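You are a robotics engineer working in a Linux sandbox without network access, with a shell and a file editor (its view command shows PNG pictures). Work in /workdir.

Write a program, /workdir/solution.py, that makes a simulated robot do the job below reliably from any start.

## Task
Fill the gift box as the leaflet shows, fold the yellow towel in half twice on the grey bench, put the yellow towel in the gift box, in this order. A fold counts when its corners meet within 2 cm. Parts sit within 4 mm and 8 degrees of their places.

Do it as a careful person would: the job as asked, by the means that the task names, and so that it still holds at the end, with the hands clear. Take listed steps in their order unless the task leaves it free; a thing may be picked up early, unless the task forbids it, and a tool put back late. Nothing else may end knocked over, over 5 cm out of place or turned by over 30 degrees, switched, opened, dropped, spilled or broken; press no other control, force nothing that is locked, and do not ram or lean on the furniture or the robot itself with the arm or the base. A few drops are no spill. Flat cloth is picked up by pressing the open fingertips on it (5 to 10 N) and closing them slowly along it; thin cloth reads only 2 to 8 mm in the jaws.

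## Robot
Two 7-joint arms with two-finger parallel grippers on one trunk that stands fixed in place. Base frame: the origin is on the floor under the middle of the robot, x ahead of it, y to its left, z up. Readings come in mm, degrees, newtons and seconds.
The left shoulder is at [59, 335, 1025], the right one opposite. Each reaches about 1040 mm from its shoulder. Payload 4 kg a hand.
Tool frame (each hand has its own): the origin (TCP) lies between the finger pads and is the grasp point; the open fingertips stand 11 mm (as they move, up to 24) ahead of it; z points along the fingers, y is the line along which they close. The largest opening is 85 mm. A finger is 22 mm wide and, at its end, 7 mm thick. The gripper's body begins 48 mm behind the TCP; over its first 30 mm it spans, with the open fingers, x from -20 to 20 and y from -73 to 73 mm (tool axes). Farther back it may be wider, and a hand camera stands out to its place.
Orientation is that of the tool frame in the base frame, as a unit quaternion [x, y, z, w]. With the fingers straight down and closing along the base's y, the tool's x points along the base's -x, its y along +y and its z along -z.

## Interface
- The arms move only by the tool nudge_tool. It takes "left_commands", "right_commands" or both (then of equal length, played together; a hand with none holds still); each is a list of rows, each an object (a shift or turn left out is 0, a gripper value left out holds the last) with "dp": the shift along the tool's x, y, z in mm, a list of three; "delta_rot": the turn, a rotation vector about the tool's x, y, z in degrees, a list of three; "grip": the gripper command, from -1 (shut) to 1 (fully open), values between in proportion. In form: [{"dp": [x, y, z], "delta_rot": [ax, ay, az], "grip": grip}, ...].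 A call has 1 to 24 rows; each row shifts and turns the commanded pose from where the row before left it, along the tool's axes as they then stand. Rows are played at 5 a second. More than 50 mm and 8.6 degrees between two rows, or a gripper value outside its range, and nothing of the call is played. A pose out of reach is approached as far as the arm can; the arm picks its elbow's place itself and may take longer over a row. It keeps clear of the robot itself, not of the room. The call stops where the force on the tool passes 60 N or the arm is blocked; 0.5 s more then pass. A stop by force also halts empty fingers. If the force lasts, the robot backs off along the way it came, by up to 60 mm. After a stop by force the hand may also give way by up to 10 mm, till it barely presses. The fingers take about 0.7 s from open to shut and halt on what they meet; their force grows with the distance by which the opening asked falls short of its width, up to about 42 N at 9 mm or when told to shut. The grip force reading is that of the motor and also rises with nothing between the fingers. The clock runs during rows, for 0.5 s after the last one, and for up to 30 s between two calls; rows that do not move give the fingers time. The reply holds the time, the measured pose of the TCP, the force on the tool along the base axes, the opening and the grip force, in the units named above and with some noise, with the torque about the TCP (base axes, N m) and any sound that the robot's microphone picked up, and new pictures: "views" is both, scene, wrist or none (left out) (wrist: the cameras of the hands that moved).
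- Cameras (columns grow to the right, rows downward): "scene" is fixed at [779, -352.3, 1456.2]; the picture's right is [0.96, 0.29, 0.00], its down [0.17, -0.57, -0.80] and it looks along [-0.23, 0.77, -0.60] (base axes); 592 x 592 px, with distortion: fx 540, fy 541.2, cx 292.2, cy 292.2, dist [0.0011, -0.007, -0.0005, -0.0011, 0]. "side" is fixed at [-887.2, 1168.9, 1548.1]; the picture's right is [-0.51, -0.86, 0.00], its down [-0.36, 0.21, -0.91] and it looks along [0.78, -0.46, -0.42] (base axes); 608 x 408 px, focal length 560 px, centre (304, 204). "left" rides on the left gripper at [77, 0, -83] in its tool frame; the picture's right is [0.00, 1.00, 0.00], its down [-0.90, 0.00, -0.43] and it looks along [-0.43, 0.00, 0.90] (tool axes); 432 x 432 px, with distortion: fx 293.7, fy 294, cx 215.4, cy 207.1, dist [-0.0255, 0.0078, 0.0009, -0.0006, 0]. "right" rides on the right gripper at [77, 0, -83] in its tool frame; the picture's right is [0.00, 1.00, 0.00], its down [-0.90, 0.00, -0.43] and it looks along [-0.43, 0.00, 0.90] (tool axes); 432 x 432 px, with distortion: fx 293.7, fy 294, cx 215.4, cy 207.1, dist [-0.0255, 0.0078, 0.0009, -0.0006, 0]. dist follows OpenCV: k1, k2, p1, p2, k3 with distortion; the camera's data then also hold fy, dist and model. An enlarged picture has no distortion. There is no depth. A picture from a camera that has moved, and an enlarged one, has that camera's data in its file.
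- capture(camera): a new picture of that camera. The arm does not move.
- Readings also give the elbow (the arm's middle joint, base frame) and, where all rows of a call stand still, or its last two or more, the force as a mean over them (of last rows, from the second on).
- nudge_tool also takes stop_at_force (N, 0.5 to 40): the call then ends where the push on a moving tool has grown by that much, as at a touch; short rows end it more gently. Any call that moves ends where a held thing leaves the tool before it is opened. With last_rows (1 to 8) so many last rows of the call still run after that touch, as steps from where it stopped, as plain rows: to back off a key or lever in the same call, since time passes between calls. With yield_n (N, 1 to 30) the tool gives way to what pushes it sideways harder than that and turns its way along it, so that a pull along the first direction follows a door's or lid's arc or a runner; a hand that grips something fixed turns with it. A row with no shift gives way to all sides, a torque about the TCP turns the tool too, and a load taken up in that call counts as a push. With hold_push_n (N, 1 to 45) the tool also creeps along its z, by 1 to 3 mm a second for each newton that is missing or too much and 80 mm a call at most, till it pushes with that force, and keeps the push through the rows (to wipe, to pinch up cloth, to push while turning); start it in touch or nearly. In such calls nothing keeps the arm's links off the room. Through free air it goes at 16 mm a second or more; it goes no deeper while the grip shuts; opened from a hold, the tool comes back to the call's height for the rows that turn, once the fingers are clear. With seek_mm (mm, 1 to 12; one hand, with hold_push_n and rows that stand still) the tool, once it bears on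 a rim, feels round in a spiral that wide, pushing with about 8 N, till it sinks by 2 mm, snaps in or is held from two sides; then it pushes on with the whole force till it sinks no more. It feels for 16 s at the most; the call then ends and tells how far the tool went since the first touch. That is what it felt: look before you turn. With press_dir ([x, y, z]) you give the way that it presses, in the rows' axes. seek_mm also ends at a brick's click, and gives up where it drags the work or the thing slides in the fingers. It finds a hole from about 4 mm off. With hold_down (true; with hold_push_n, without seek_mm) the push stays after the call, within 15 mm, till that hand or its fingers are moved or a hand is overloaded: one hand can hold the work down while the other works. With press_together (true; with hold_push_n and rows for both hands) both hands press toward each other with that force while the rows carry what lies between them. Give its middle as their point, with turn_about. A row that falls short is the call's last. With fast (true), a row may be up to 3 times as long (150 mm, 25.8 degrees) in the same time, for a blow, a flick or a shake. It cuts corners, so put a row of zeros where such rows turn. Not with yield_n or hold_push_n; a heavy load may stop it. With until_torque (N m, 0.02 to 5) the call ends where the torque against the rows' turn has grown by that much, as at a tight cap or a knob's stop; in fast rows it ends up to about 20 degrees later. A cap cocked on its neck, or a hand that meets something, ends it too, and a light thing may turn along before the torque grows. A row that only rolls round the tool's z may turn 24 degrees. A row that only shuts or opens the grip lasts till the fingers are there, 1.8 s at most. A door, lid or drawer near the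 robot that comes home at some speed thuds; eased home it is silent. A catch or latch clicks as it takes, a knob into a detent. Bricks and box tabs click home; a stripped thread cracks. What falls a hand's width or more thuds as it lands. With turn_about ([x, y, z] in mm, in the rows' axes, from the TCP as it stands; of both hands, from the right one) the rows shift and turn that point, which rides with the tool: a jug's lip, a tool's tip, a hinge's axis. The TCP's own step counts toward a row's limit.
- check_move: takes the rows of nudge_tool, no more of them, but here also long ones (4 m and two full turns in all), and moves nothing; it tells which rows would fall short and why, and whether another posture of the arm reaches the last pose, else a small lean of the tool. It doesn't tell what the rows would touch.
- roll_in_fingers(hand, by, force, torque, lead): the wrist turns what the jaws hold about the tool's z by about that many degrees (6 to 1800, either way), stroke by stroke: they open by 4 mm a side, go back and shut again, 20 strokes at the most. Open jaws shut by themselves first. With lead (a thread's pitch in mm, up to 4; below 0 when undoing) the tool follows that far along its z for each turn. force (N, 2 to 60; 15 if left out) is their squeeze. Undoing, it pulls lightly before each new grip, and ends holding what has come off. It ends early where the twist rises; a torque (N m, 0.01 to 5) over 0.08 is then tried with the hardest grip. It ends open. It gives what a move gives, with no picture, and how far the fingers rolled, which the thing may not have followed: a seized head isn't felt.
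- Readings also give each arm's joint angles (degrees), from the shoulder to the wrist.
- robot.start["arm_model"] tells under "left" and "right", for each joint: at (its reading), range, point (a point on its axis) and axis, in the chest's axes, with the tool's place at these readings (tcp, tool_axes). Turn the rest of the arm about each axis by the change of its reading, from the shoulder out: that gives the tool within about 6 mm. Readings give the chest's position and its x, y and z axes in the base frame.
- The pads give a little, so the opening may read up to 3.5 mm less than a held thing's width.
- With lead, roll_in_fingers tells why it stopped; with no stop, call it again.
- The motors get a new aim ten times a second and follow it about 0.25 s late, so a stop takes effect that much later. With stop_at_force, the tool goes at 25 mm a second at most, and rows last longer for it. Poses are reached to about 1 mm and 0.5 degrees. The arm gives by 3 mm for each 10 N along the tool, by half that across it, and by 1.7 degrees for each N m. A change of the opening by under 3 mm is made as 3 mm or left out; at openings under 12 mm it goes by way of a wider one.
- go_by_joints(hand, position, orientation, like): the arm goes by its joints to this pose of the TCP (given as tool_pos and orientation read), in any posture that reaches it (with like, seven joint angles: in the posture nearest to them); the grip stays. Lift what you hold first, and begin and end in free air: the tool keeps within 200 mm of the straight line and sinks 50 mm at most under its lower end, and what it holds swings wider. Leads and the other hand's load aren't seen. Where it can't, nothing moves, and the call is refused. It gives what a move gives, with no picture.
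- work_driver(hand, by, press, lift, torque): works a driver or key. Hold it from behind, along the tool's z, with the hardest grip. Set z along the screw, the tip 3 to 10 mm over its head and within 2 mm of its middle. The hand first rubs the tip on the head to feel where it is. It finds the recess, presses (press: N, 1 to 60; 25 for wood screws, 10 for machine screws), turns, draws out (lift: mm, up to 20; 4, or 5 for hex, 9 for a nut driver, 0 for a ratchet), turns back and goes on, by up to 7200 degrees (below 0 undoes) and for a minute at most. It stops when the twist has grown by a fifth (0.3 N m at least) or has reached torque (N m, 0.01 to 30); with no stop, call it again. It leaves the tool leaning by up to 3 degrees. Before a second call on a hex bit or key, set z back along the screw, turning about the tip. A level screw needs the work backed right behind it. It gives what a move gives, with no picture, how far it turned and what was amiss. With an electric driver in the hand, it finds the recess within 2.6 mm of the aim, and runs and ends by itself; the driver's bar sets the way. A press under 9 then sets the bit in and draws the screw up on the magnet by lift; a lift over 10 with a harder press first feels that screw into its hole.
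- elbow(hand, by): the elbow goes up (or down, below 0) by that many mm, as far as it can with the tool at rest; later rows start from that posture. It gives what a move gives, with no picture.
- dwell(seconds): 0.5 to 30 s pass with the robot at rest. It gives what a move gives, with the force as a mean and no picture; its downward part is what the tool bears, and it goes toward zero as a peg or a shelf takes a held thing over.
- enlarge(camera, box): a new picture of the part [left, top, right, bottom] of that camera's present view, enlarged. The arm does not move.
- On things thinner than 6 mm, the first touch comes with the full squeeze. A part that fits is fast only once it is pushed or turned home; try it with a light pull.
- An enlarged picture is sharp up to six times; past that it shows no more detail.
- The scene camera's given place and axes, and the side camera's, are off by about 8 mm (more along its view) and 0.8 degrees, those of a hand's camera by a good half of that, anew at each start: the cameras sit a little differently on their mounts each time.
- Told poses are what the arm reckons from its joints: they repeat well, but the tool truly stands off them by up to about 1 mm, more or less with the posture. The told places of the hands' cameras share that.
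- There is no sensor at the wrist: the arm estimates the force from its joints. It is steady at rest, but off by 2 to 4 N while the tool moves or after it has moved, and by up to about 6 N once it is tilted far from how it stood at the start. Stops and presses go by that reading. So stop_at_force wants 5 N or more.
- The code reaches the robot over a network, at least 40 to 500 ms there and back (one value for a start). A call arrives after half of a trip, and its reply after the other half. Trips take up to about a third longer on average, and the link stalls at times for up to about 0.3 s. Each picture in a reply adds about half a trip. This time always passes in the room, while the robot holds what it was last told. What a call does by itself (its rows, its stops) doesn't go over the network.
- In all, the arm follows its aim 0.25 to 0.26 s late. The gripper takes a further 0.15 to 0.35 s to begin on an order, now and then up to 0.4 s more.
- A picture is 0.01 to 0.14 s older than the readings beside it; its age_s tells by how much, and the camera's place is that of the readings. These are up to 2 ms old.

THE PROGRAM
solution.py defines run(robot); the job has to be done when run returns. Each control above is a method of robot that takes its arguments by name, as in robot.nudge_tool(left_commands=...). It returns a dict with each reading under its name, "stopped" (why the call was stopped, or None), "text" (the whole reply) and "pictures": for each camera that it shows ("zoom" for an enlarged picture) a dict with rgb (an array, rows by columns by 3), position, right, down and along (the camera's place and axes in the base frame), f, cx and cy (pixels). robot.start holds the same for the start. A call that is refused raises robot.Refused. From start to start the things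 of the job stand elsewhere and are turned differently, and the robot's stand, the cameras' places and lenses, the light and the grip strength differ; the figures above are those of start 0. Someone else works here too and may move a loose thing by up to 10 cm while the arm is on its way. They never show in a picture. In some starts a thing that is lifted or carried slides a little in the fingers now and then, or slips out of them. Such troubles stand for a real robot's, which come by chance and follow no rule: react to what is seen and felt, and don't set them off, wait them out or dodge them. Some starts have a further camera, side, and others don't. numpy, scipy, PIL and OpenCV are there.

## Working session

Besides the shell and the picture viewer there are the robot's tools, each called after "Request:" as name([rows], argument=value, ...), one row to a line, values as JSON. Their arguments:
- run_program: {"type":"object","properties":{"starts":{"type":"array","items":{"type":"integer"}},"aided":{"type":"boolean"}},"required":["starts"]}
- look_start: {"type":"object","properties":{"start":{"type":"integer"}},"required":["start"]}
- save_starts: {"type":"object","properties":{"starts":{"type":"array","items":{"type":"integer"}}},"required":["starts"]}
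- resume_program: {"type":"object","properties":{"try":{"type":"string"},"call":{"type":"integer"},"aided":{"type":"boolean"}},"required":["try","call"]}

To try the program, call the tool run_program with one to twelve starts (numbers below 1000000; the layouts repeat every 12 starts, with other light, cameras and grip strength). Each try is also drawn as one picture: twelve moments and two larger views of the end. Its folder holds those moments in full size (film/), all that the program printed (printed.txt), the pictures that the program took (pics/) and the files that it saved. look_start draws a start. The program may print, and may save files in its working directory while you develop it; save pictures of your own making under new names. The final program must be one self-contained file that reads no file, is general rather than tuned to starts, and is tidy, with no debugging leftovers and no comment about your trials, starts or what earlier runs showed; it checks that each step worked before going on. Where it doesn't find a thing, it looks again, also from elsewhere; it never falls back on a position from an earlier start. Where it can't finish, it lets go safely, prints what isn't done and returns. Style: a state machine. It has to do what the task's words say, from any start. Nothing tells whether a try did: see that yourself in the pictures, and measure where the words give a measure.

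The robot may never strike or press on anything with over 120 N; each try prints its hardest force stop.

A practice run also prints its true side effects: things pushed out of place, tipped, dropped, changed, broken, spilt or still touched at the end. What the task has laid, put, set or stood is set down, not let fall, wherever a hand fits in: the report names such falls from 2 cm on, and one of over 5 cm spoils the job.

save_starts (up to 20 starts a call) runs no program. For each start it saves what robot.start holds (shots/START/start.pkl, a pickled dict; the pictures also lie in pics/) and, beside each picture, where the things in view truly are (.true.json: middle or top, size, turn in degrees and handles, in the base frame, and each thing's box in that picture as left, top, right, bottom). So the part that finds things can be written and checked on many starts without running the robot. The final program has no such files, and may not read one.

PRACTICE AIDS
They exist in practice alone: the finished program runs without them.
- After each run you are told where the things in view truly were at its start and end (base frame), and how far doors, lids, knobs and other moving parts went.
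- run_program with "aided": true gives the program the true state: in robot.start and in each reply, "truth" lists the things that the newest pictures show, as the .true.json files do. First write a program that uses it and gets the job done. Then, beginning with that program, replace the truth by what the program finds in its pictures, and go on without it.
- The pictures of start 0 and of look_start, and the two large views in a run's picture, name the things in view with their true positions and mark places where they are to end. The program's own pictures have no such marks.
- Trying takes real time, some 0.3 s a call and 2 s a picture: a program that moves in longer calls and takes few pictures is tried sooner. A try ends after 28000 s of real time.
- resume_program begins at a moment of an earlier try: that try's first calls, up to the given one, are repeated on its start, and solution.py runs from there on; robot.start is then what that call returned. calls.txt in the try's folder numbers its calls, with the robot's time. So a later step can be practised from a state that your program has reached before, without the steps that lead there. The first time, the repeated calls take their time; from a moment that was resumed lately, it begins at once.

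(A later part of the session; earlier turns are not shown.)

```bash
cd /workdir/dev; cat m_pack.py m_plan.py
```

```text
# ---------------------------------------------------------------- filling the box

RIGHT_PARKED = Pose([400.0, -350.0, 260.0], tool_down(75))
SURVEY_SIDES = (((-15, 18), (195, 18), (250, 20)), ((30, 22), (150, 22), (90, -15)))
# Where to try next, across and along the fingers' closing line, when a part has come down on its pocket's rim.
PROBES = [(0, 0), (1.5, 0), (-1.5, 0), (0, 1.4), (0, -1.4), (3, 0), (-3, 0), (1.8, 1.5), (-1.8, -1.5), (1.8, -1.5), (-1.8, 1.5), (4.5, 0), (-4.5, 0)]


class Packing:
    """The left hand's work on the parts, and what is known about the things on the bench."""

    def __init__(self, rig):
        self.rig, self.arm = rig, rig.left
        self.box = self.board = None
        self.leaflet, self.heap, self.loose, self.seated = [], [], {}, []
        self.part = self.held = self.width = None

    def poses(self):
        return {**self.loose, **{part: self.box * seat(part) for part in self.seated}}

    def obstacles(self, but=None):
        board = [(solid, self.board * Pose(middle)) for solid, middle in Board.pieces]
        heap = [(solid, pose) for solid, pose in self.heap if but not in self.loose or solid.distance(pose.local(self.loose[but].p)) > 15]
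        others = [(part.solid, pose) for part, pose in self.poses().items() if part is not but]
        return self.leaflet + heap + board + box_obstacles(self.box) + others

    def next_part(self):
        return next((part for part in PARTS if part not in self.seated), None)

    # Looking

    def look_from(self, target, side, tilt, distance):
        self.rig.travel(self.arm, viewpoint(self.arm, np.array(target, float), side, tilt, distance), opening=None if self.held else 85.0)
        return self.rig.look("left", steady=True)

    def overview(self, x, y):
        return self.look_from([x, y, 0], 90, -17, 520)

    def in_view(self, view, box):
        """Which of the insert's edge points show, with neither the fingers nor a part before them."""
        bodies = [(box * seat(part)).apply(np.maximum(part.solid.corners(), [-99, -99, POCKET_DEPTH - part.solid.half[2]]) * [1.04, 1.04, 1])
                  for part in self.seated]
        mask = behind_fingers(view) | painted(view, bodies, 1)
        if self.held:
            mask |= painted(view, [(view.tool * self.held).apply(self.part.solid.corners())], 5)
        pixels = view.project(box.apply(EDGE_POINTS))
        return view.inside(pixels, 6) & (sample(mask.astype(np.float32), pixels[None])[0] < 0.1)

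    def find_box(self):
        for x, y in ([self.box.p[:2]] if self.box else []) + [(300, 230), (420, 200), (150, 200), (350, 120)]:
            view = self.overview(x, y)
            box = find_box(view, self.in_view, self.seated, self.box)
            if box:
                self.box = box
                note('BOX', box.p, azimuth(box.R[:, 0]))  #D
                return view
        raise Trouble("the gift box was not found")

    def see_box(self, reaches, least):
        """Corrects the box's pose from where the hand is; `least` is the share of its edges that has to agree."""
        view = self.rig.look("left", steady=True)
        box, share, count = fit_box([view], self.box, self.in_view, reaches=reaches)
        note('SEEBOX', f'{share:.2f} of {count}', (box.p - self.box.p), azimuth(self.box.R.T @ box.R[:, 0]) * 10)  #D
        if count > 50 and share < least:
            raise Trouble("the box is not where it was")
        if share * count > 30 and share > 0.5:
            self.box = box
        return view

    def calibrate(self):
        """Learns from views all round the insert how the hand's camera sits on its mount."""
        insert = self.box.apply([-92, 0, INSERT_TOP])
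        outward = azimuth(insert - self.arm.kin.shoulder)
        views = [self.look_from(insert, outward + side, tilt, 380) for side, tilt in ((90, -35), (90, 20), (0, -25), (-90, 20), (-90, -35))]
        box = fit_box(views, self.box, self.in_view, calibrate=True, reaches=(10.0, 6.0, 3.0, 1.5, 1.2))[0]
        shares = [fit_box([view], box, self.in_view, reaches=(1.5,))[1] for view in views]
        note('CALIB', np.round(shares, 2).tolist(), box.p, azimuth(box.R[:, 0]), views[0].mount[:3], np.degrees(views[0].mount[3:]) * 10)  #D
        if min(shares) < 0.3:
            views[0].mount[:] = 0
            raise Trouble("the views of the box do not agree")
        self.box = box

    def survey(self, parts, x, sides, overview=None):
        """Looks at the bench round x from three sides, and notes the poses of the parts found there."""
        region = (x - 290, -50, 4), (x + 290, 440, 125)
        wholes, closeups = [overview or self.overview(x, 220)], {part: [] for part in parts}
        for side, tilt in sides:
            view = self.look_from([x, 190, 30], side, tilt, 400)
            wholes.append(view)
            for part in parts:
                for spot in blobs(wholes, part, *region, count=3 if part.colour == "black" else 1):
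                    if view.inside(view.project(spot), 10):
                        closeups[part].append(self.rig.look_at("left", spot, 60))
        for part in parts:
            for spot in blobs(wholes, part, *region, count=3):
                near = [view for view in closeups[part] if view.inside(view.project(spot), 70)]
                merit, pose = best_fit(wholes, near, part, spot) if len(near) > 1 else (0, None)
                if merit > 1.25:
                    self.note_part(part, at_rest(near, part, pose), near)
                    note('PART', part.colour, merit * 100, self.poses()[part].p, self.poses()[part].R[:, 2] * 100, true_error(self.rig, part, self.poses()[part]))  #D
                    break
        return wholes

    def note_part(self, part, pose, views):
        """Notes a part as in its place or as loose. The top of a box is its lettered end."""
        there = (self.box * seat(part)).inverse() * pose
        if norm(there.p) < 9 and angle_between(there.R[:, 2], UP) < 12:
            self.seated.append(part)
        else:
            self.loose[part] = pose if part.solid.foot or lettering(views, part, pose) > 0 else pose * OVER

    def take_stock(self):
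        """Finds the board, what else is in the way, and the parts whose places are not known."""
        def missing():
            return [part for part in PARTS if part not in self.poses()]

        x = self.board.p[0] if self.board else self.arm.kin.shoulder[0] - 75
        view = self.overview(x, 220)
        self.loose = {part: pose for part, pose in self.loose.items() if not is_gone(view, part, pose)}
        wholes = self.survey(missing(), x, SURVEY_SIDES[0], view) if missing() else [view]
        self.board = Board().find(wholes) or self.board
        if self.board is None:
            raise Trouble("the board was not found")
        self.leaflet, self.heap = leaflet_obstacle(view) or self.leaflet, heap_obstacle(view) or self.heap
        for x, sides in ((x + 280, 0), (self.box.p[0], 0), (x, 1), (x - 120, 1), (x + 280, 1), (self.box.p[0] + 100, 1)):
            if self.next_part() in missing():
                self.survey(missing(), x, SURVEY_SIDES[sides])
        if self.next_part() in missing():
            raise Trouble(f"the {self.next_part().title} was not found")

    def check_box(self):
        """Looks again at the parts that were put in, closely at those that seem amiss."""
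        view = self.find_box()
        doubtful = [part for part in self.seated if not self.sits(view, part)]
        self.seated = [part for part in self.seated if part not in doubtful]
        for sides in SURVEY_SIDES:
            doubtful = [part for part in doubtful if part not in self.poses()]
            if doubtful:
                self.survey(doubtful, self.box.apply([-92, 0, 0])[0], sides, view)

    def sits(self, view, part):
        pose = self.box * seat(part)
        seen, edges = refine([view], part, pose, np.diag([0.5, 0.5, 4.0, 0.05, 0.05, 0.01]), 0.3, (4.0, 3.0, 2.0, 1.2))
        note('SITS', part.colour, np.round(agreement(view, part, pose), 2).tolist(), f'{edges:.2f}', seen.p - pose.p, turn_between(seen.R, pose.R))  #D
        return not is_gone(view, part, pose) and norm(seen.p - pose.p) < 11 and turn_between(seen.R, pose.R) < 12

    # Taking

    def plan(self, part):
        """What to move next so that this part can go in: a part, its Move, and whether that leads into the pocket."""
        pose, obstacles = self.loose[part], self.obstacles(part)
        direct = plan_move(self.arm, part, pose, alike(part, self.box * seat(part)), obstacles)
        if direct and direct.cost < 6.8:
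            return part, direct, True
        aside = plan_aside(self.arm, part, pose, obstacles)
        if direct and (aside is None or aside.cost > direct.cost - 1):
            return part, direct, True
        if aside:
            return part, aside, False
        for other in sorted(self.loose, key=lambda other: norm(self.loose[other].p - pose.p))[1:4]:
            aside = plan_aside(self.arm, other, self.loose[other], self.obstacles(other))
            if aside:
                return other, aside, False
        del self.loose[part]
        raise Trouble(f"the hand cannot get at the {part.title}")

    def check_loose(self):
        view = self.rig.look("left", steady=True)
        for part in [part for part, pose in self.loose.items() if is_gone(view, part, pose)]:
            del self.loose[part]
            raise Trouble(f"the {part.title} is not where it was")

    def take(self, part, move):
        """Grips the part as planned, if the last looks find all as it was, and lifts it."""
        rig, arm, reach, planned = self.rig, self.arm, move.take, self.loose[part]
        rig.travel(arm, reach.above, [reach.pose], opening=reach.opening)
        self.check_loose()
        pose, edges = refine([rig.look_at("left", planned.p, 48)], part, planned, 0.5 * SLIDING, slack=0.0)
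        note('TAKE', part.colour, f'cost {move.cost:.1f} tilt {move.grasp.tilt} down {move.grasp.down} open {reach.opening} edges {edges:.2f}', pose.p - planned.p, true_error(rig, part, pose))  #D
        if edges < 0.22:
            del self.loose[part]
            raise Trouble(f"the {part.title} is not where it was")
        reach = Reach(pose * planned.inverse() * reach.pose, reach.opening, (reach.above.p - reach.pose.p)[2])
        fingertips = reach.pose.apply(hand_points(reach.opening))[:, 2].min()
        rig.go({arm: [reach.raised(max(25, pose.apply(part.solid.corners())[:, 2].max() + 12 - fingertips))]}, speed=120.0)
        self.check_loose()
        del self.loose[part]
        if rig.move({arm: [reach.pose]}, speed=25.0, stop_at_force=7):
            raise Trouble(f"the fingers met something on their way to the {part.title}")
        rig.grip([arm], move.grasp.width - 5)
        note('GRIP', arm.width, 'for', move.grasp.width, arm.read('finger_force'), arm.force, arm.pose.p - reach.pose.p)  #D
        if not -3.8 < arm.width - move.grasp.width < 2:
            rig.grip([arm], reach.opening)
            raise Trouble(f"the fingers did not close on the {part.title} as they should")
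        self.part, self.width = part, move.grasp.width
        self.held = arm.pose.inverse() * pose.shifted(reach.pose.R[:, 1] * (reach.pose.R[:, 1] @ (arm.pose.p - reach.pose.p)))
        self.carry([reach.raised(35), reach.above], speed=100.0)

    def check_hold(self):
        if self.arm.width < self.width - 3.8:
            self.held = None
            raise Trouble(f"the {self.part.title} slipped from the fingers")

    def carry(self, poses, **options):
        why = self.rig.move({self.arm: poses}, **options)
        self.check_hold()
        if why:
            raise Trouble(f"the {self.part.title} could not be carried on ({why})")

    # Putting

    def see_hold(self, way, doubt):
        part, tool = self.part, self.arm.pose
        pose = tool * self.held
        seen = in_fingers(self.rig.look_at("left", pose.p, part.solid.half[2] + 16), part, pose, way, doubt)
        note('HELD prior', true_error(self.rig, part, pose), 'fit', true_error(self.rig, part, seen))  #D
        self.held = tool.inverse() * seen

    def way_to(self, goals):
        """The hand's way to the best of these places for the held part and that place; None if there is none."""
        put = plan_put(self.arm, self.part, self.held.inverse(), self.width, goals, self.obstacles(), self.arm.joints)
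        return put and put[1]

    def insert(self, reach, least):
        """Sets the held part into its pocket; `least` is the share of the box's edges that has to be where expected."""
        rig, arm, part = self.rig, self.arm, self.part
        goal = min(alike(part, seat(part)), key=lambda pose: turn_between(self.box.R @ pose.R, (reach.pose * self.held).R))
        if part.solid.foot:
            goal = Pose(goal.p, frame(UP, self.box.R.T @ (reach.pose * self.held).R[:, 0]))

        def over(height, probe=(0, 0)):
            pose = (self.box * goal * self.held.inverse()).shifted(height * UP)
            return pose.shifted(probe[0] * np.cross(pose.R[:, 1], UP) + probe[1] * pose.R[:, 1])

        def lower(probe):
            self.carry([over(POCKET_DEPTH + 5, probe)], speed=40.0)
            why = rig.move({arm: [over(-12, probe)]}, speed=14.0, stop_at_force=6)
            self.check_hold()
            note('IN', probe, why and why[:16], self.box.R.T @ (arm.pose.p - over(0).p), arm.force)  #D
            return (arm.pose.p - over(0).p)[2]

        rig.travel(arm, reach.above, [reach.pose])
        self.check_hold()
        self.see_box((8.0, 4.0, 2.0, 1.2), least)
        self.see_hold(UP, 0.12)
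        self.carry([over(POCKET_DEPTH + 55), over(POCKET_DEPTH + 14)], speed=70.0)
        self.see_box((3.0, 1.5, 1.0), 0.28)
        height = lower((0, 0))
        if height > POCKET_DEPTH - 7:
            if height > POCKET_DEPTH - 2:
                self.held = arm.pose.inverse() * (arm.pose * self.held).shifted((POCKET_DEPTH - height) * UP)
            self.carry([arm.pose.shifted(10 * UP)], speed=40.0)
            self.see_box((3.0, 1.5, 1.0), 0.28)
            self.see_hold(np.cross(arm.pose.R[:, 1], UP), 0.0)
            for probe in PROBES:
                if lower(probe) < POCKET_DEPTH - 7:
                    break
                self.carry([arm.pose.shifted(7 * UP)], speed=40.0)
            else:
                self.carry([over(POCKET_DEPTH + 70)], speed=70.0)
                raise Trouble(f"the {part.title} does not go into its pocket")
        self.release(reach.opening)
        self.seated.append(part)
        if not self.sits(self.see_box((3.0, 1.5, 1.0), 0.0), part):
            self.check_box()

    def release(self, opening):
        reach = Reach(self.arm.pose, opening, 90)
        self.rig.grip([self.arm], opening)
        self.held = None
        self.rig.move({self.arm: [reach.raised(35), reach.above]}, speed=100.0)

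    def set_aside(self, reach):
        """Sets the held part down on the bench."""
        rig, arm, goal = self.rig, self.arm, reach.pose * self.held
        rig.travel(arm, reach.above, [reach.pose])
        self.check_hold()
        rig.look("left", steady=True)
        self.see_hold(goal.R[:, 2], 0.12)
        pose = goal * self.held.inverse()
        self.carry([pose.shifted(18 * UP)], speed=80.0)
        why = rig.move({arm: [pose.shifted(-10 * UP)]}, speed=14.0, stop_at_force=5)
        note('ASIDE', why and why[:16], arm.pose.p - pose.p, arm.force)  #D
        self.loose[self.part] = goal
        self.release(reach.opening)

    def put_down(self):
        """Frees the hand of the part it holds, at any free spot."""
        pose = self.arm.pose * self.held
        for lying in (False, True):
            for spot in free_spots(pose.p, self.obstacles()):
                reach = self.way_to(resting_places(self.part, pose, spot, lying))
                if reach:
                    return self.set_aside(reach)
        return self.lower_here()

    def lower_here(self):
        """Lowers the held part straight down over the bench until it bears, and lets go."""
        pose = self.arm.pose * self.held
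        self.rig.move({self.arm: [self.arm.pose.shifted(max(0.0, 60 - pose.p[1]) * heading(90))]}, speed=80.0)
        self.rig.move({self.arm: [self.arm.pose.shifted(-pose.p[2] * UP)]}, speed=20.0, stop_at_force=5)
        self.release(self.width + 12)

    def back_off(self):
        """Lifts the hand straight out from among the things."""
        if self.arm.pose.p[2] < 150:
            reach = Reach(self.arm.pose, 0, 90)
            self.rig.move({self.arm: [reach.raised(35), reach.above]}, speed=80.0)


# ---------------------------------------------------------------- choosing a grasp

CARRY_HEIGHT = 105.0


def spun(deg):
    return Pose([0, 0, 0], turn(UP, deg))


class Grasp:
    """A way to hold a part: the pads, tilted about their closing line, reach `down` from its top and `past` its axis."""

    def __init__(self, part, across, tilt, down, past):
        half, (cos, sin, _) = part.solid.half, heading(abs(tilt))
        self.tilt, self.down, self.past = tilt, down, past
        self.width = 2 * (half[0] if across else half[1])
        R = turn([0, 1, 0], tilt) @ np.diag([-1.0, 1.0, -1.0])
        tips = np.array([math.copysign(past - 11 * cos, -tilt), 0.0, half[2] - down + 11 * sin])
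        axis = Pose(tips, R).local(np.outer(np.arange(-half[2], half[2]), UP))
        self.contact = int(((np.abs(axis[:, 0]) < 10) & (axis[:, 2] < -1) & (axis[:, 2] > -37)).sum())
        self.tool = spun(90 * across) * Pose(tips, R).backed(finger_reach(self.width))
        self.cost = 0.03 * abs(tilt) + 0.15 * max(0, 24 - self.contact) + 0.02 * abs(down - 30) + 0.01 * self.width


@functools.lru_cache(None)
def grasps(part):
    found = [Grasp(part, across, tilt, down, past) for across in ((0,) if part.solid.foot else (0, 1)) for tilt in range(-90, 91, 15)
             for down in (20, 25, 32, 42) if down < 1.4 * part.solid.half[2] for past in ((11,) if tilt == 0 else (7.5, 12, 16))]
    return sorted((grasp for grasp in found if grasp.contact >= 10), key=lambda grasp: grasp.cost)


class Reach:
    """The hand's way straight down to a part and up again: the pose below, the one above, and the opening."""

    def __init__(self, pose, opening, rise):
        closing = pose.R[:, 1]
        self.pose, self.opening, self.way = pose, opening, unit(UP - closing * closing[2])
        self.above = self.raised(35).shifted((rise - 35) * UP)

    def raised(self, mm):
        return self.pose.shifted(mm * self.way)

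    def clearance(self, obstacles, gap):
        for pose in (self.pose, self.raised(14), self.raised(30), self.raised(52)):
            if gap > 1:
                gap = clearance(pose.apply(hand_points(self.opening)), obstacles, gap)
        return gap


def best_reach(arm, part, tool, width, places, obstacles, margins, near=None):
    """The cheapest way to have the hand on the part at one of these places, as (cost, Reach, joint angles above it), or None.

    `tool` is the hand's pose in the part's frame; `margins` are the gaps beside the open fingers to try, with their costs."""
    options = []
    for place in places:
        pose = place * tool
        if pose.R[2, 2] > -0.25 or abs(pose.R[2, 1]) > 0.45:
            continue
        rise = CARRY_HEIGHT - lowest(part, place)
        reach = Reach(pose, 0, rise)
        if max(arm.kin.span(pose), arm.kin.span(reach.above)) > 712:
            continue
        gap = clearance(pose.apply(hand_points(round(width))[:200]), obstacles)
        run = gap > 2 and arm.kin.follow([reach.above, pose], near)
        if run:
            options.append((0.02 * run[0] + 2 * abs(pose.R[2, 1]), gap, pose, rise, run[1][0]))
    best = None
    for cost, gap, pose, rise, joints in sorted(options, key=lambda option: option[0]):
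        for margin, extra in margins:
            if best is None or cost + extra + tightness(gap) < best[0]:
                reach = Reach(pose, round(width + 2 * margin), rise)
                total = cost + extra + tightness(reach.clearance(obstacles, gap))
                if total < (best[0] if best else np.inf):
                    best = total, reach, joints
    return best


def tightness(gap):
    return 0.1 * max(0.0, 7.0 - gap) ** 2 if gap > 2 else np.inf


def alike(part, pose):
    """The poses in which the part looks the same as in this one."""
    return [pose * spun(a) for a in range(0, 360, 15 if part.solid.foot else 180)]


class Move:
    """A plan to take a part from one pose to another."""

    def __init__(self, cost, grasp, take, put):
        self.cost, self.grasp, self.take, self.put = cost, grasp, take, put


def plan_put(arm, part, tool, width, goals, obstacles, near):
    return best_reach(arm, part, tool, width, goals, obstacles, ((4, 0.0),), near)


def plan_move(arm, part, start, goals, obstacles):
    """The best Move that takes the part from `start` to one of the goals, or None."""
    best, starts = None, alike(part, start)
    for grasp in grasps(part):
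        if best and grasp.cost + 1.0 > best.cost:
            break
        take = best_reach(arm, part, grasp.tool, grasp.width, starts, obstacles, ((11, 0.0), (7, 0.6), (4, 2.0)))
        put = take and plan_put(arm, part, grasp.tool, grasp.width, goals, obstacles, take[2])
        if put and (best is None or grasp.cost + take[0] + put[0] < best.cost):
            best = Move(grasp.cost + take[0] + put[0], grasp, take[1], put[1])
    return best


def free_spots(near, obstacles, count=3):
    """Roomy places on the bench, well apart from each other."""
    spots = np.array([[x, y, 10.0] for x in range(-400, 200, 20) for y in range(110, 310, 20)])
    room = np.min([solid.distance(pose.local(spots)) for solid, pose in obstacles], axis=0)
    spots = spots[np.argsort(0.08 * np.linalg.norm(spots - near, axis=1) - np.minimum(room, 80))]
    for _ in range(count):
        yield level(spots[0])
        spots = spots[np.linalg.norm(spots - spots[0], axis=1) > 90]


def resting_places(part, start, spot, lying):
    """The poses of the part at this spot of the bench: upright, or lying along the bench."""
    side = start.R[:, np.abs(start.R[2, :2]).argmax()]
    flat = frame(heading(0), UP) @ frame(UP, start.R.T @ side * np.sign(side[2] + 1e-6)).T
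    turns = [turn(UP, a) @ flat for a in (-30, 0, 30, 150, 180, 210)] if lying else [turn(UP, a) for a in range(0, 360, 15)]
    return [Pose(spot - lowest(part, Pose([0, 0, 0], R)) * UP, R) for R in turns]


def plan_aside(arm, part, start, obstacles):
    """A Move to a free spot of the bench, with the part upright if that can be done; None if there is none."""
    for lying in (False, True):
        moves = []
        for spot in free_spots(start.p, obstacles + [(part.solid, start)]):
            moves += filter(None, [plan_move(arm, part, start, resting_places(part, start, spot, lying), obstacles)])
            if moves and moves[-1].cost < 5.5:
                break
        if moves:
            return min(moves, key=lambda move: move.cost)
    return None
```

```bash
cd /workdir/dev; cat m_part.py
```

```text
# ---------------------------------------------------------------- solids

class Solid:
    """A block about its middle or, with `foot` (its lower diameter), a round body that may have a `bore` in its top."""

    def __init__(self, size, foot=None, bore=None, bevel=0.0):
        self.half, self.foot, self.bore, self.bevel = np.array(size, float) / 2, foot, bore, bevel

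    def radius(self, z):
        return self.half[0] + (self.foot / 2 - self.half[0]) * np.clip(0.5 - z / (2 * self.half[2]), 0, 1)

    def distance(self, q):
        """How far these points, in the solid's own frame, are outside it."""
        if self.foot:
            d = np.stack([np.hypot(q[..., 0], q[..., 1]) - self.radius(q[..., 2]), np.abs(q[..., 2]) - self.half[2]], axis=-1)
        else:
            d = np.abs(q) - self.half
        return np.linalg.norm(np.maximum(d, 0), axis=-1) + np.minimum(d.max(axis=-1), 0)

    def skin(self, step, open_below=False):
        """Points spread evenly over the surface, and at each the outward normal times the area it stands for."""
        def spread(low, high, shift=0.5):
            count = max(1, round((high - low) / step))
            return low + (np.arange(count) + shift) * (high - low) / count, (high - low) / count

        points, areas, h = [], [], self.half
        if self.foot:
            heights, dz = spread(-h[2], h[2])
            rings = [(self.radius(z), z, dz, 0.0) for z in heights]
            for end in (-1, 1)[open_below:]:
                radii, dr = spread(0, self.radius(end * h[2]))
                rings += [(r, end * h[2], 0.0, end * dr) for r in radii]
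            for i, (r, z, side, face) in enumerate(rings):
                arcs, ds = spread(0, 2 * math.pi * r, 0.618 * i % 1)
                out = np.column_stack([np.cos(arcs / r), np.sin(arcs / r), 0 * arcs])
                points.append(r * out + z * UP)
                areas.append(ds * (side * (out - UP * (h[0] - self.foot / 2) / (2 * h[2])) + face * UP))
        else:
            for i, j, k in ((0, 1, 2), (1, 2, 0), (2, 0, 1)):
                (u, du), (v, dv) = spread(-h[j], h[j]), spread(-h[k], h[k])
                for end in (-1, 1):
                    face = np.full((len(u) * len(v), 3), end * h[i])
                    face[:, j], face[:, k] = np.repeat(u, len(v)), np.tile(v, len(u))
                    points.append(face), areas.append(np.tile(np.eye(3)[i] * end * du * dv, (len(face), 1)))
        return np.vstack(points).astype(np.float32), np.vstack(areas).astype(np.float32)

    def edges(self, eye, open_below=False):
        """Points on the edges and outlines that show from the eye, and the way these run there."""
        h, t, lines = self.half, np.linspace(-0.85, 0.85, 14), []
        if self.foot:
            out = np.array([heading(a) for a in range(0, 360, 10)])
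            for end in (-1, 1):
                rim = (self.radius(end * h[2]) - self.bevel) * out + end * (h[2] - self.bevel) * UP
                shows = (((eye - rim) * out).sum(axis=1) > 0) | (end * eye[2] > h[2] and not (open_below and end < 0))
                lines.append((rim[shows], np.cross(UP, out[shows])))
            if self.bore and eye[2] > h[2]:
                lines.append((self.bore / 2 * out + h[2] * UP, np.cross(UP, out)))
            ratio = (h[0] + (h[0] - self.foot / 2) * (eye[2] - h[2]) / (2 * h[2])) / max(math.hypot(*eye[:2]), 1e-6)
            for side in (-1, 1) if abs(ratio) < 0.9 else ():
                way = heading(azimuth(eye) + side * math.degrees(math.acos(ratio)))
                lines.append((np.outer(self.radius(t * h[2]), way) + np.outer(t * h[2], UP), np.tile(UP, (len(t), 1))))
        else:
            for i, j, k in ((0, 1, 2), (1, 2, 0), (2, 0, 1)):
                for a, b in ((-1, -1), (1, -1), (1, 1), (-1, 1)):
                    if a * eye[j] > h[j] or b * eye[k] > h[k]:
                        points = np.zeros((len(t), 3))
                        points[:, i], points[:, j], points[:, k] = t * h[i], a * (h[j] - self.bevel), b * (h[k] - self.bevel)
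                        lines.append((points, np.tile(np.eye(3)[i], (len(t), 1))))
        return [np.vstack(column) for column in zip(*lines)]

    def corners(self):
        if self.foot:
            return np.array([heading(a) * self.radius(z) + z * UP for z in (-self.half[2], self.half[2]) for a in range(0, 360, 10)])
        return np.array([[a, b, c] for c in (-1, 1) for a, b in ((-1, -1), (1, -1), (1, 1), (-1, 1))]) * self.half


class Part:
    """One of the things for the box; `paint` is the piece of it that has its colour, with its middle `lift` mm up."""

    def __init__(self, colour, title, solid, paint=None, lift=0.0):
        self.colour, self.title, self.solid, self.paint, self.lift = colour, title, solid, paint or solid, lift
        self.reversible = paint is None and solid.foot in (None, 2 * solid.half[0])
        step = math.sqrt(np.abs(self.paint.skin(3.0)[1]).sum()) / 30
        self.skins = [self.paint.skin(s, open_below=bool(paint)) for s in (2.0 * step, step)]
        self.sides = [column[np.abs(unit(self.skins[1][1])[:, 2]) < 0.5] for column in self.skins[1]]

    def edges(self, eye):
        points, ways = self.solid.edges(eye)
        if self.paint is self.solid:
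            return points, ways
        cap, cap_ways = self.paint.edges(eye - self.lift * UP, open_below=True)
        body = points[:, 2] < self.lift - self.paint.half[2]
        return np.vstack([points[body], cap + self.lift * UP]), np.vstack([ways[body], cap_ways])


def face_paint_stick(colour):
    return Part(colour, f"{colour} face paint stick", Solid((19, 19, 70), 19, bevel=0.5), Solid((19, 19, 29), 19, bevel=0.5), 20.5)


# In the order in which the leaflet has them go in.
PARTS = [Part("green", "sticker roll", Solid((43, 43, 46), 43, 18)), Part("orange", "souvenir cup", Solid((42, 42, 62), 37.4, 36, 0.3)),
         Part("pink", "bead box", Solid((44, 20, 60), bevel=0.35)), Part("purple", "pin box", Solid((40, 30, 50), bevel=0.35)),
         *map(face_paint_stick, ("blue", "red", "teal", "black"))]


# ---------------------------------------------------------------- seeing the parts

def painted(view, corner_sets, margin):
    """The pixels that these convex bodies cover, widened by `margin` pixels."""
    mask = np.zeros(view.rgb.shape[:2], np.uint8)
    for corners in corner_sets:
        hull = cv2.convexHull(np.clip(view.project(corners), -4000, 4000).round().astype(np.int32))
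        cv2.fillConvexPoly(mask, hull, 1)
        cv2.polylines(mask, [hull], True, 1, 1 + 2 * round(margin))
    return mask > 0


@cached
def behind_fingers(view):
    if view.tool is None:
        return np.zeros(view.rgb.shape[:2], bool)
    return painted(view, [view.tool.apply(piece) for piece in finger_pieces(view.opening)], view.f[0] / 130)


@cached
def off_bench(view):
    """The pixels outside the bench's top, which is the largest patch of plain grey."""
    if view.whole:
        pixels = np.stack(np.meshgrid(*map(np.arange, view.size)), axis=-1)
        return sample(off_bench(view.whole).astype(np.float32), view.whole.project(view.pose.p + 1e4 * view.rays(pixels))) > 0.5
    _, saturation, value = shades(view)
    labels, _ = ndimage.label(ndimage.binary_opening((saturation < 0.2) & (value > 0.68), iterations=3))
    patch = np.argwhere(labels == np.bincount(labels[labels > 0], minlength=1).argmax())[:, ::-1].astype(np.int32)
    return cv2.fillConvexPoly(np.ones(labels.shape, np.uint8), cv2.convexHull(patch), 0) > 0


@cached
def evidence(view, part):
    """1 where a pixel has the part's colour, -1 where it shows something behind it, near 0 where it cannot tell."""
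    colour, gap = part.colour, 1 + 2 * round(part.paint.half.min() * view.f[0] / 1000)
    own = cv2.morphologyEx(tint(view, colour), cv2.MORPH_CLOSE, np.ones((gap, gap), np.uint8))
    others = [tint(view, other.colour) for other in PARTS if other.colour not in (colour, "black")]
    unsure = np.maximum.reduce([*others, ramp(0.33 - shades(view)[2], 0.1) * (colour != "black")])
    told = own - (1 - own) * (1 - 0.85 * unsure)
    if colour in ("black", "green"):
        told[off_bench(view)] = np.minimum(told[off_bench(view)], -0.05)
    told[behind_fingers(view)] = 0
    return told


def coverage(view, image, skin, p, R):
    """The image summed over the picture of this skin (in mm2) at each of these places; also the picture's whole area."""
    (points, areas), camera = skin, view.pose
    turned, middle = (camera.R.T @ R).astype(np.float32), camera.local(p).astype(np.float32)
    q = points @ turned.transpose(0, 2, 1) + middle[:, None]
    depth = np.maximum(q[..., 2], 20)
    facing = -(np.einsum("mi,mij->mj", middle, turned) @ areas.T + (areas * points).sum(axis=1))
    pixels = q[..., :2] / depth[..., None] * view.f.astype(np.float32) + view.c.astype(np.float32)
    weight = np.maximum(facing, 0) * (np.median(depth[:, 0]) ** 2 / depth ** 3)
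    return (weight * sample(image, pixels)).sum(axis=1), weight.sum(axis=1)


def scores(views, part, p, R, fine=True):
    """How much of the part's colour its painted piece covers at each of these places, less what else it covers."""
    return sum(coverage(view, evidence(view, part), part.skins[fine], p, R)[0] for view in views)


def agreement(view, part, pose):
    """The share of the part's painted piece that the view can tell about, and the share that shows its colour.

    The flat end of a black cap mirrors the light and tells nothing."""
    told, place = evidence(view, part), (pose.apply(part.lift * UP)[None], pose.R[None])
    skin = part.sides if part.colour == "black" else part.skins[1]
    seen, right = (coverage(view, image, skin, *place)[0][0] for image in (np.abs(told), np.maximum(told, 0)))
    area = coverage(view, told, part.skins[1], *place)[1][0]
    return float(seen / area), float(right / area)


def settle(score, pose, shift, spin, rounds=9, count=54):
    """The best pose near this one by score(p, R, fine), with that score; `shift` (mm) and `spin` (deg) are the spreads by axis."""
    random, spread = np.random.default_rng(0), np.r_[np.broadcast_to(shift, 3), np.radians(np.broadcast_to(spin, 3))]
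    mean, root = np.zeros(6), np.diag(spread)
    for i in range(rounds):
        x = mean + random.standard_normal((count, 6)) @ root.T
        best = x[np.argsort(-score(pose.p + x[:, :3], Rotation.from_rotvec(x[:, 3:]).as_matrix() @ pose.R, i > rounds / 2))[:count // 6]]
        scatter = 0.7 * (best - mean).T @ (best - mean) / len(best) + 0.3 * root @ root.T
        mean, root = best.mean(axis=0), np.linalg.cholesky(scatter + 1e-12 * np.eye(6))
    pose = pose.nudged(mean)
    return float(score(pose.p[None], pose.R[None], True)[0]), pose


def resting_turns(part):
    """The ways in which the part may stand or lie."""
    faces = [np.eye(3), turn([0, 1, 0], 90), turn([1, 0, 0], 90)]
    if part.solid.foot:
        return np.array([faces[0], *(turn(UP, a) @ turn([0, 1, 0], tilt) for tilt, step in ((20, 60), (90, 15)) for a in range(0, 360, step))])
    return np.array([turn(UP, a) @ face for face in faces for a in range(0, 180, 15)])


def blobs(views, part, low, high, count=2):
    """The middles of the places within this region that have the part's colour in all views."""
    grid = np.stack(np.meshgrid(*(np.arange(a, b, 6.0) for a, b in zip(low, high)), indexing="ij"), axis=-1)
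    votes = np.array([sample(evidence(view, part), view.project(grid)) for view in views])
    solid = ((np.maximum(votes, 0).sum(axis=0) > 1.3) & (votes.min(axis=0) > -0.5)) * votes.sum(axis=0)
    size = part.paint.half.mean() / 10
    score = ndimage.gaussian_filter(solid, size, mode="constant") - ndimage.gaussian_filter(solid, 2 * size, mode="constant")
    peaks = (score == ndimage.maximum_filter(score, 9)) & (score > 0.1)
    return grid[peaks][np.argsort(-score[peaks])[:count]]


def first_fits(views, part, middle):
    """Scores and poses of the painted piece near this point, with no guess at how it is turned."""
    turns = resting_turns(part)
    shifts = np.array([[x, y, z] for x in (-5, 0, 5) for y in (-5, 0, 5) for z in (-7, 0, 7)], float)
    rough = scores(views, part, np.tile(middle + shifts, (len(turns), 1)), np.repeat(turns, len(shifts), axis=0), False).reshape(len(turns), -1)
    starts = []
    for i in np.argsort(-rough.max(axis=1)):
        if part.solid.foot:
            new = all(turns[i][:, 2] @ start.R[:, 2] < 0.8 for start in starts)
        else:
            new = all(np.abs(np.diag(turns[i].T @ start.R)).min() < 0.8 for start in starts)
        if new and len(starts) < 5:
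            starts.append(Pose(middle + shifts[rough[i].argmax()], turns[i]))
    return [settle(functools.partial(scores, views, part), start, 3.5, 8.0) for start in starts]


@cached
def log_colour(view):
    return np.log(balanced(view) + 25).astype(np.float32)


def edge_offsets(view, part, pose, reach):
    """The part's edge points in the view, the way across each edge, how far along that way it is seen, and how clearly."""
    points, ways = part.edges(pose.local(view.pose.p))
    points = pose.apply(points)
    across = unit(np.cross(points - view.pose.p, ways @ pose.R.T))
    t, step = np.linspace(-reach - 1, reach + 1, 41, retstep=True)
    pixels = view.project(points[:, None] + t[:, None] * across[:, None])
    change = np.linalg.norm(ndimage.gaussian_filter1d(sample(log_colour(view), pixels), 0.3 / step, axis=1, order=1), axis=2) / step
    rows, i = np.arange(len(points)), (change * np.exp(-0.5 * (t / reach) ** 2))[:, 3:-3].argmax(axis=1) + 3
    a, b, c = change[rows, i - 1], change[rows, i], change[rows, i + 1]
    offsets = t[i] + step * np.clip((a - c) / np.minimum(2 * (a - 2 * b + c), -1e-6), -2, 2)
    shown = view.inside(pixels, 1).all(axis=1) & (sample(behind_fingers(view).astype(np.float32), pixels[:, 20:21])[:, 0] < 0.5)
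    clarity = np.clip((b - 0.05) / 0.2, 0, 1) * np.where((b >= a) & (b >= c), 1.0, 0.3)
    return points[shown], across[shown], offsets[shown], clarity[shown]


def refine(views, part, pose, freedom, slack=1.0, reaches=(4.0, 3.0, 2.0, 1.5, 1.0, 0.7), start=()):
    """Fits the part's edges to the pictures; returns its pose and the share of its edge points that agree.

    The rows of `freedom` are the shifts (mm) and turns (rad) that are to be expected; each view may be off by `slack` mm."""
    count, x = len(freedom), np.zeros(len(freedom) + 3 * len(views))
    x[:len(start)] = start
    for reach in reaches:
        rows, offsets, weights, fitted = [], [], [], pose.nudged(x[:count] @ freedom)
        for i, view in enumerate(views):
            own = slice(count + 3 * i, count + 3 * i + 3)
            placed = fitted.shifted(slack * x[own])
            points, across, offset, weight = edge_offsets(view, part, placed, reach)
            row = np.zeros((len(points), len(x)))
            row[:, :count], row[:, own] = np.hstack([across, np.cross(points - placed.p, across)]) @ freedom.T, slack * across
            rows.append(row), offsets.append(offset), weights.append(weight)
        J, offsets, weights, step = np.vstack(rows), np.concatenate(offsets), np.concatenate(weights), np.zeros(len(x))
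        for softness in (0.8, 0.5, 0.3, 0.3):
            w = 2.0 * weights / (1 + ((offsets - J @ step) / (softness * reach)) ** 2)
            step = np.linalg.solve(J.T * w @ J + np.eye(len(x)), J.T * w @ offsets - x)
        x += step
    return pose.nudged(x[:count] @ freedom), float(weights[np.abs(offsets - J @ step) < 0.35].sum() / max(len(offsets), 30))


FREE = np.diag([5.0, 5.0, 5.0, 0.2, 0.2, 0.2])
SLIDING = FREE[[0, 1, 5]]
OVER = Pose([0, 0, 0], turn([1, 0, 0], 180))


def lowest(part, pose):
    return pose.apply(part.solid.corners())[:, 2].min()


def merit(views, part, pose):
    """From 0 to 2, how well the edges and the colour of a part at rest agree with the views; also the refined pose."""
    pose, edges = refine(views, part, pose, FREE)
    seen, right = np.sum([agreement(view, part, pose) for view in views], axis=0)
    low, tilt = lowest(part, pose), angle_between(pose.R[:, 2], UP)
    unlikely = 0.05 * max(0.0, -4 - low) + np.clip(0.02 * (low - 13), 0, 0.2) + 0.15 * (30 < tilt < 70 or tilt > 110)
    return edges + right / max(seen, 1.6) - unlikely, pose


def best_fit(views, closeups, part, middle):
    """The merit and the pose of the part whose colour shows at this point."""
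    fits = sorted(first_fits(views, part, middle), key=lambda fit: -fit[0])
    poses = [pose * Pose(-part.lift * UP) for score, pose in fits[:4] if score >= min(0.7 * fits[0][0], fits[0][0])]
    poses += [poses[0] * Pose(2 * part.lift * UP) * OVER] if part.solid.foot else []
    poses += [Pose(poses[0].p, frame(UP, np.cross(poses[0].R[:, 1], UP)))] if abs(poses[0].R[2, 2]) > 0.9 else []
    fits = [merit(closeups, part, pose) for pose in poses]
    note(part.colour, [round(float(f[0]), 2) for f in fits])  #D
    best, pose = max(fits, key=lambda fit: fit[0])
    return best, pose * OVER if part.reversible and pose.R[2, 2] < 0 else pose


def in_fingers(view, part, pose, way, doubt):
    """The pose of the held part, which may have slid this way and turned between the pads; `doubt` weighs against that."""
    closing, still, reaches = view.tool.R[:, 1], np.zeros(3), (3.0, 2.0, 1.2, 0.7)
    freedom = np.array([[*5.0 * way, *still], [*0.04 * np.cross(closing, pose.p - view.tool.p), *0.04 * closing],
                        [*0.3 * np.cross(closing, way), *still], [*0.4 * closing, *still]])
    firm, edges = refine([view], part, pose, freedom * [[0.1], [0.05], [1], [1]], 0.0, reaches[1:])
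    fits = [refine([view], part, pose, freedom, 0.0, reaches, (slide, swing)) for slide in range(-3, 4) for swing in range(-6, 7, 3)]
    slid, better = max(fits, key=lambda fit: fit[1] - 0.01 * norm(fit[0].p - pose.p) - 0.01 * turn_between(fit[0].R, pose.R))
    note('HOLD', f'{edges:.2f} {better:.2f}', view.tool.R.T @ (firm.p - pose.p), view.tool.R.T @ (slid.p - pose.p), turn_between(slid.R, pose.R))  #D
    return slid if better > max(edges + doubt, 0.35) else firm if edges > 0.35 else pose


def is_gone(view, part, pose):
    seen, right = agreement(view, part, pose)
    return seen > 0.4 and right < 0.38 * seen


def lettering(views, part, pose):
    """How much more it looks as if a box's lettered end were its top than its bottom (mm2 of face in view)."""
    points, areas = part.skins[1]
    inner = (np.abs(points[:, :2]) < 0.75 * part.solid.half[:2]).all(axis=1)
    total = 0.0
    for view in views:
        pale = ramp(0.3 - shades(view)[1], 0.1) * ~behind_fingers(view) - 0.1 * tint(view, part.colour)
        for end in (-1, 1):
            face = inner & (end * areas[:, 2] > 0)
            if end * unit(pose.local(view.pose.p))[2] > 0.25:
                total += 10 * end * coverage(view, pale.astype(np.float32), (points[face], areas[face]), pose.p[None], pose.R[None])[0][0]
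    return total


def at_rest(views, part, pose):
    """The pose set exactly upright or flat, on the bench or the board, where it is nearly so."""
    if part.solid.foot and abs(pose.R[2, 2]) < 0.999:
        pose = Pose(pose.p, frame(pose.R[:, 2], -UP))
    axis = np.abs(pose.R[2]).argmax()
    up = pose.R[:, axis] * np.sign(pose.R[2, axis])
    tilt = angle_between(up, UP)
    if tilt < 3.0 and (axis == 2 or part.colour != "orange"):
        pose = Pose(pose.p, turn(np.cross(up, UP), tilt) @ pose.R)
    for floor in (0.0, BOARD_TOP):
        if abs(lowest(part, pose) - floor) < 3.5:
            return refine(views, part, pose.shifted((floor - lowest(part, pose)) * UP), SLIDING, reaches=(2.0, 1.0, 0.7))[0]
    return pose


# ---------------------------------------------------------------- seeing what else is in the way

BOARD_TOP = 9.0


class Board:
    """The wooden board that the parts came on: a slab with four blocks."""

    pieces = [(Solid((130, 270, BOARD_TOP)), np.array([0, 0, BOARD_TOP / 2]))]
    pieces += [(Solid((32, 32, 14)), np.array([42.0, y, BOARD_TOP + 7])) for y in (-101.3, -33.8, 33.8, 101.3)]

    def edges(self, eye):
        found = [(solid.edges(eye - middle), middle) for solid, middle in self.pieces]
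        return np.vstack([points + middle for (points, _), middle in found]), np.vstack([ways for (_, ways), _ in found])

    def find(self, views):
        def pattern(x, y):
            return 2.0 * ((np.abs(x) < 65) & (np.abs(y) < 135)) - ((np.abs(x) < 85) & (np.abs(y) < 155))

        score, pose = flat_matches(views[0], 2 * tint(views[0], "wood") - 1, BOARD_TOP, pattern)[0]
        fits = [refine(views, self, pose * Pose([0, 0, 0], turn(UP, a)), SLIDING, reaches=(7.0, 5.0, 3.0, 2.0)) for a in (0, 180)]
        note('BOARD', score, [round(f[1], 2) for f in fits])  #D
        return max(fits, key=lambda fit: fit[1])[0] if score > 22000 else None


def leaflet_obstacle(view):
    """A slab for the leaflet, which leans back from its lower edge at the back of the bench."""
    _, saturation, value = shades(view)
    white = ndimage.binary_opening((value > 1.22) & (saturation < 0.15), iterations=2)
    points = view.on_level(np.argwhere(white)[:, ::-1], 0.0)
    points = points[(points[:, 1] > 330) & (points[:, 0] > -300)]
    if len(points) < 150:
        return []
    front = np.percentile(points[:, 1], 0.5)
    left = points[points[:, 1] < front + 60, 0].min()
    return [(Solid((450, 100, 330)), Pose([left + 215, front - 5, 0], turn([1, 0, 0], -30)) * Pose([0, 50, 150]))]


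def heap_obstacle(view):
    """A block for the towel's heap."""
    try:
        ring = outline(view, 20.0)
    except Trouble:
        return []
    (x, y), size, yaw = cv2.minAreaRect(ring[:, :2].astype(np.float32))
    return [(Solid((size[0] - 15, size[1] - 15, 60)), Pose([x, y, 30], turn(UP, yaw)))]


def box_obstacles(box):
    pieces = [((101.2, 270, INSERT_TOP), -94.4, 0), ((290, 270, 4), 0, 0)]
    pieces += [wall for side in (-1, 1) for wall in (((3, 270, 36), side * 143.5, 0), ((290, 3, 36), 0, side * 133.5))]
    return [(Solid(size), box * Pose([x, y, size[2] / 2])) for size, x, y in pieces]
```

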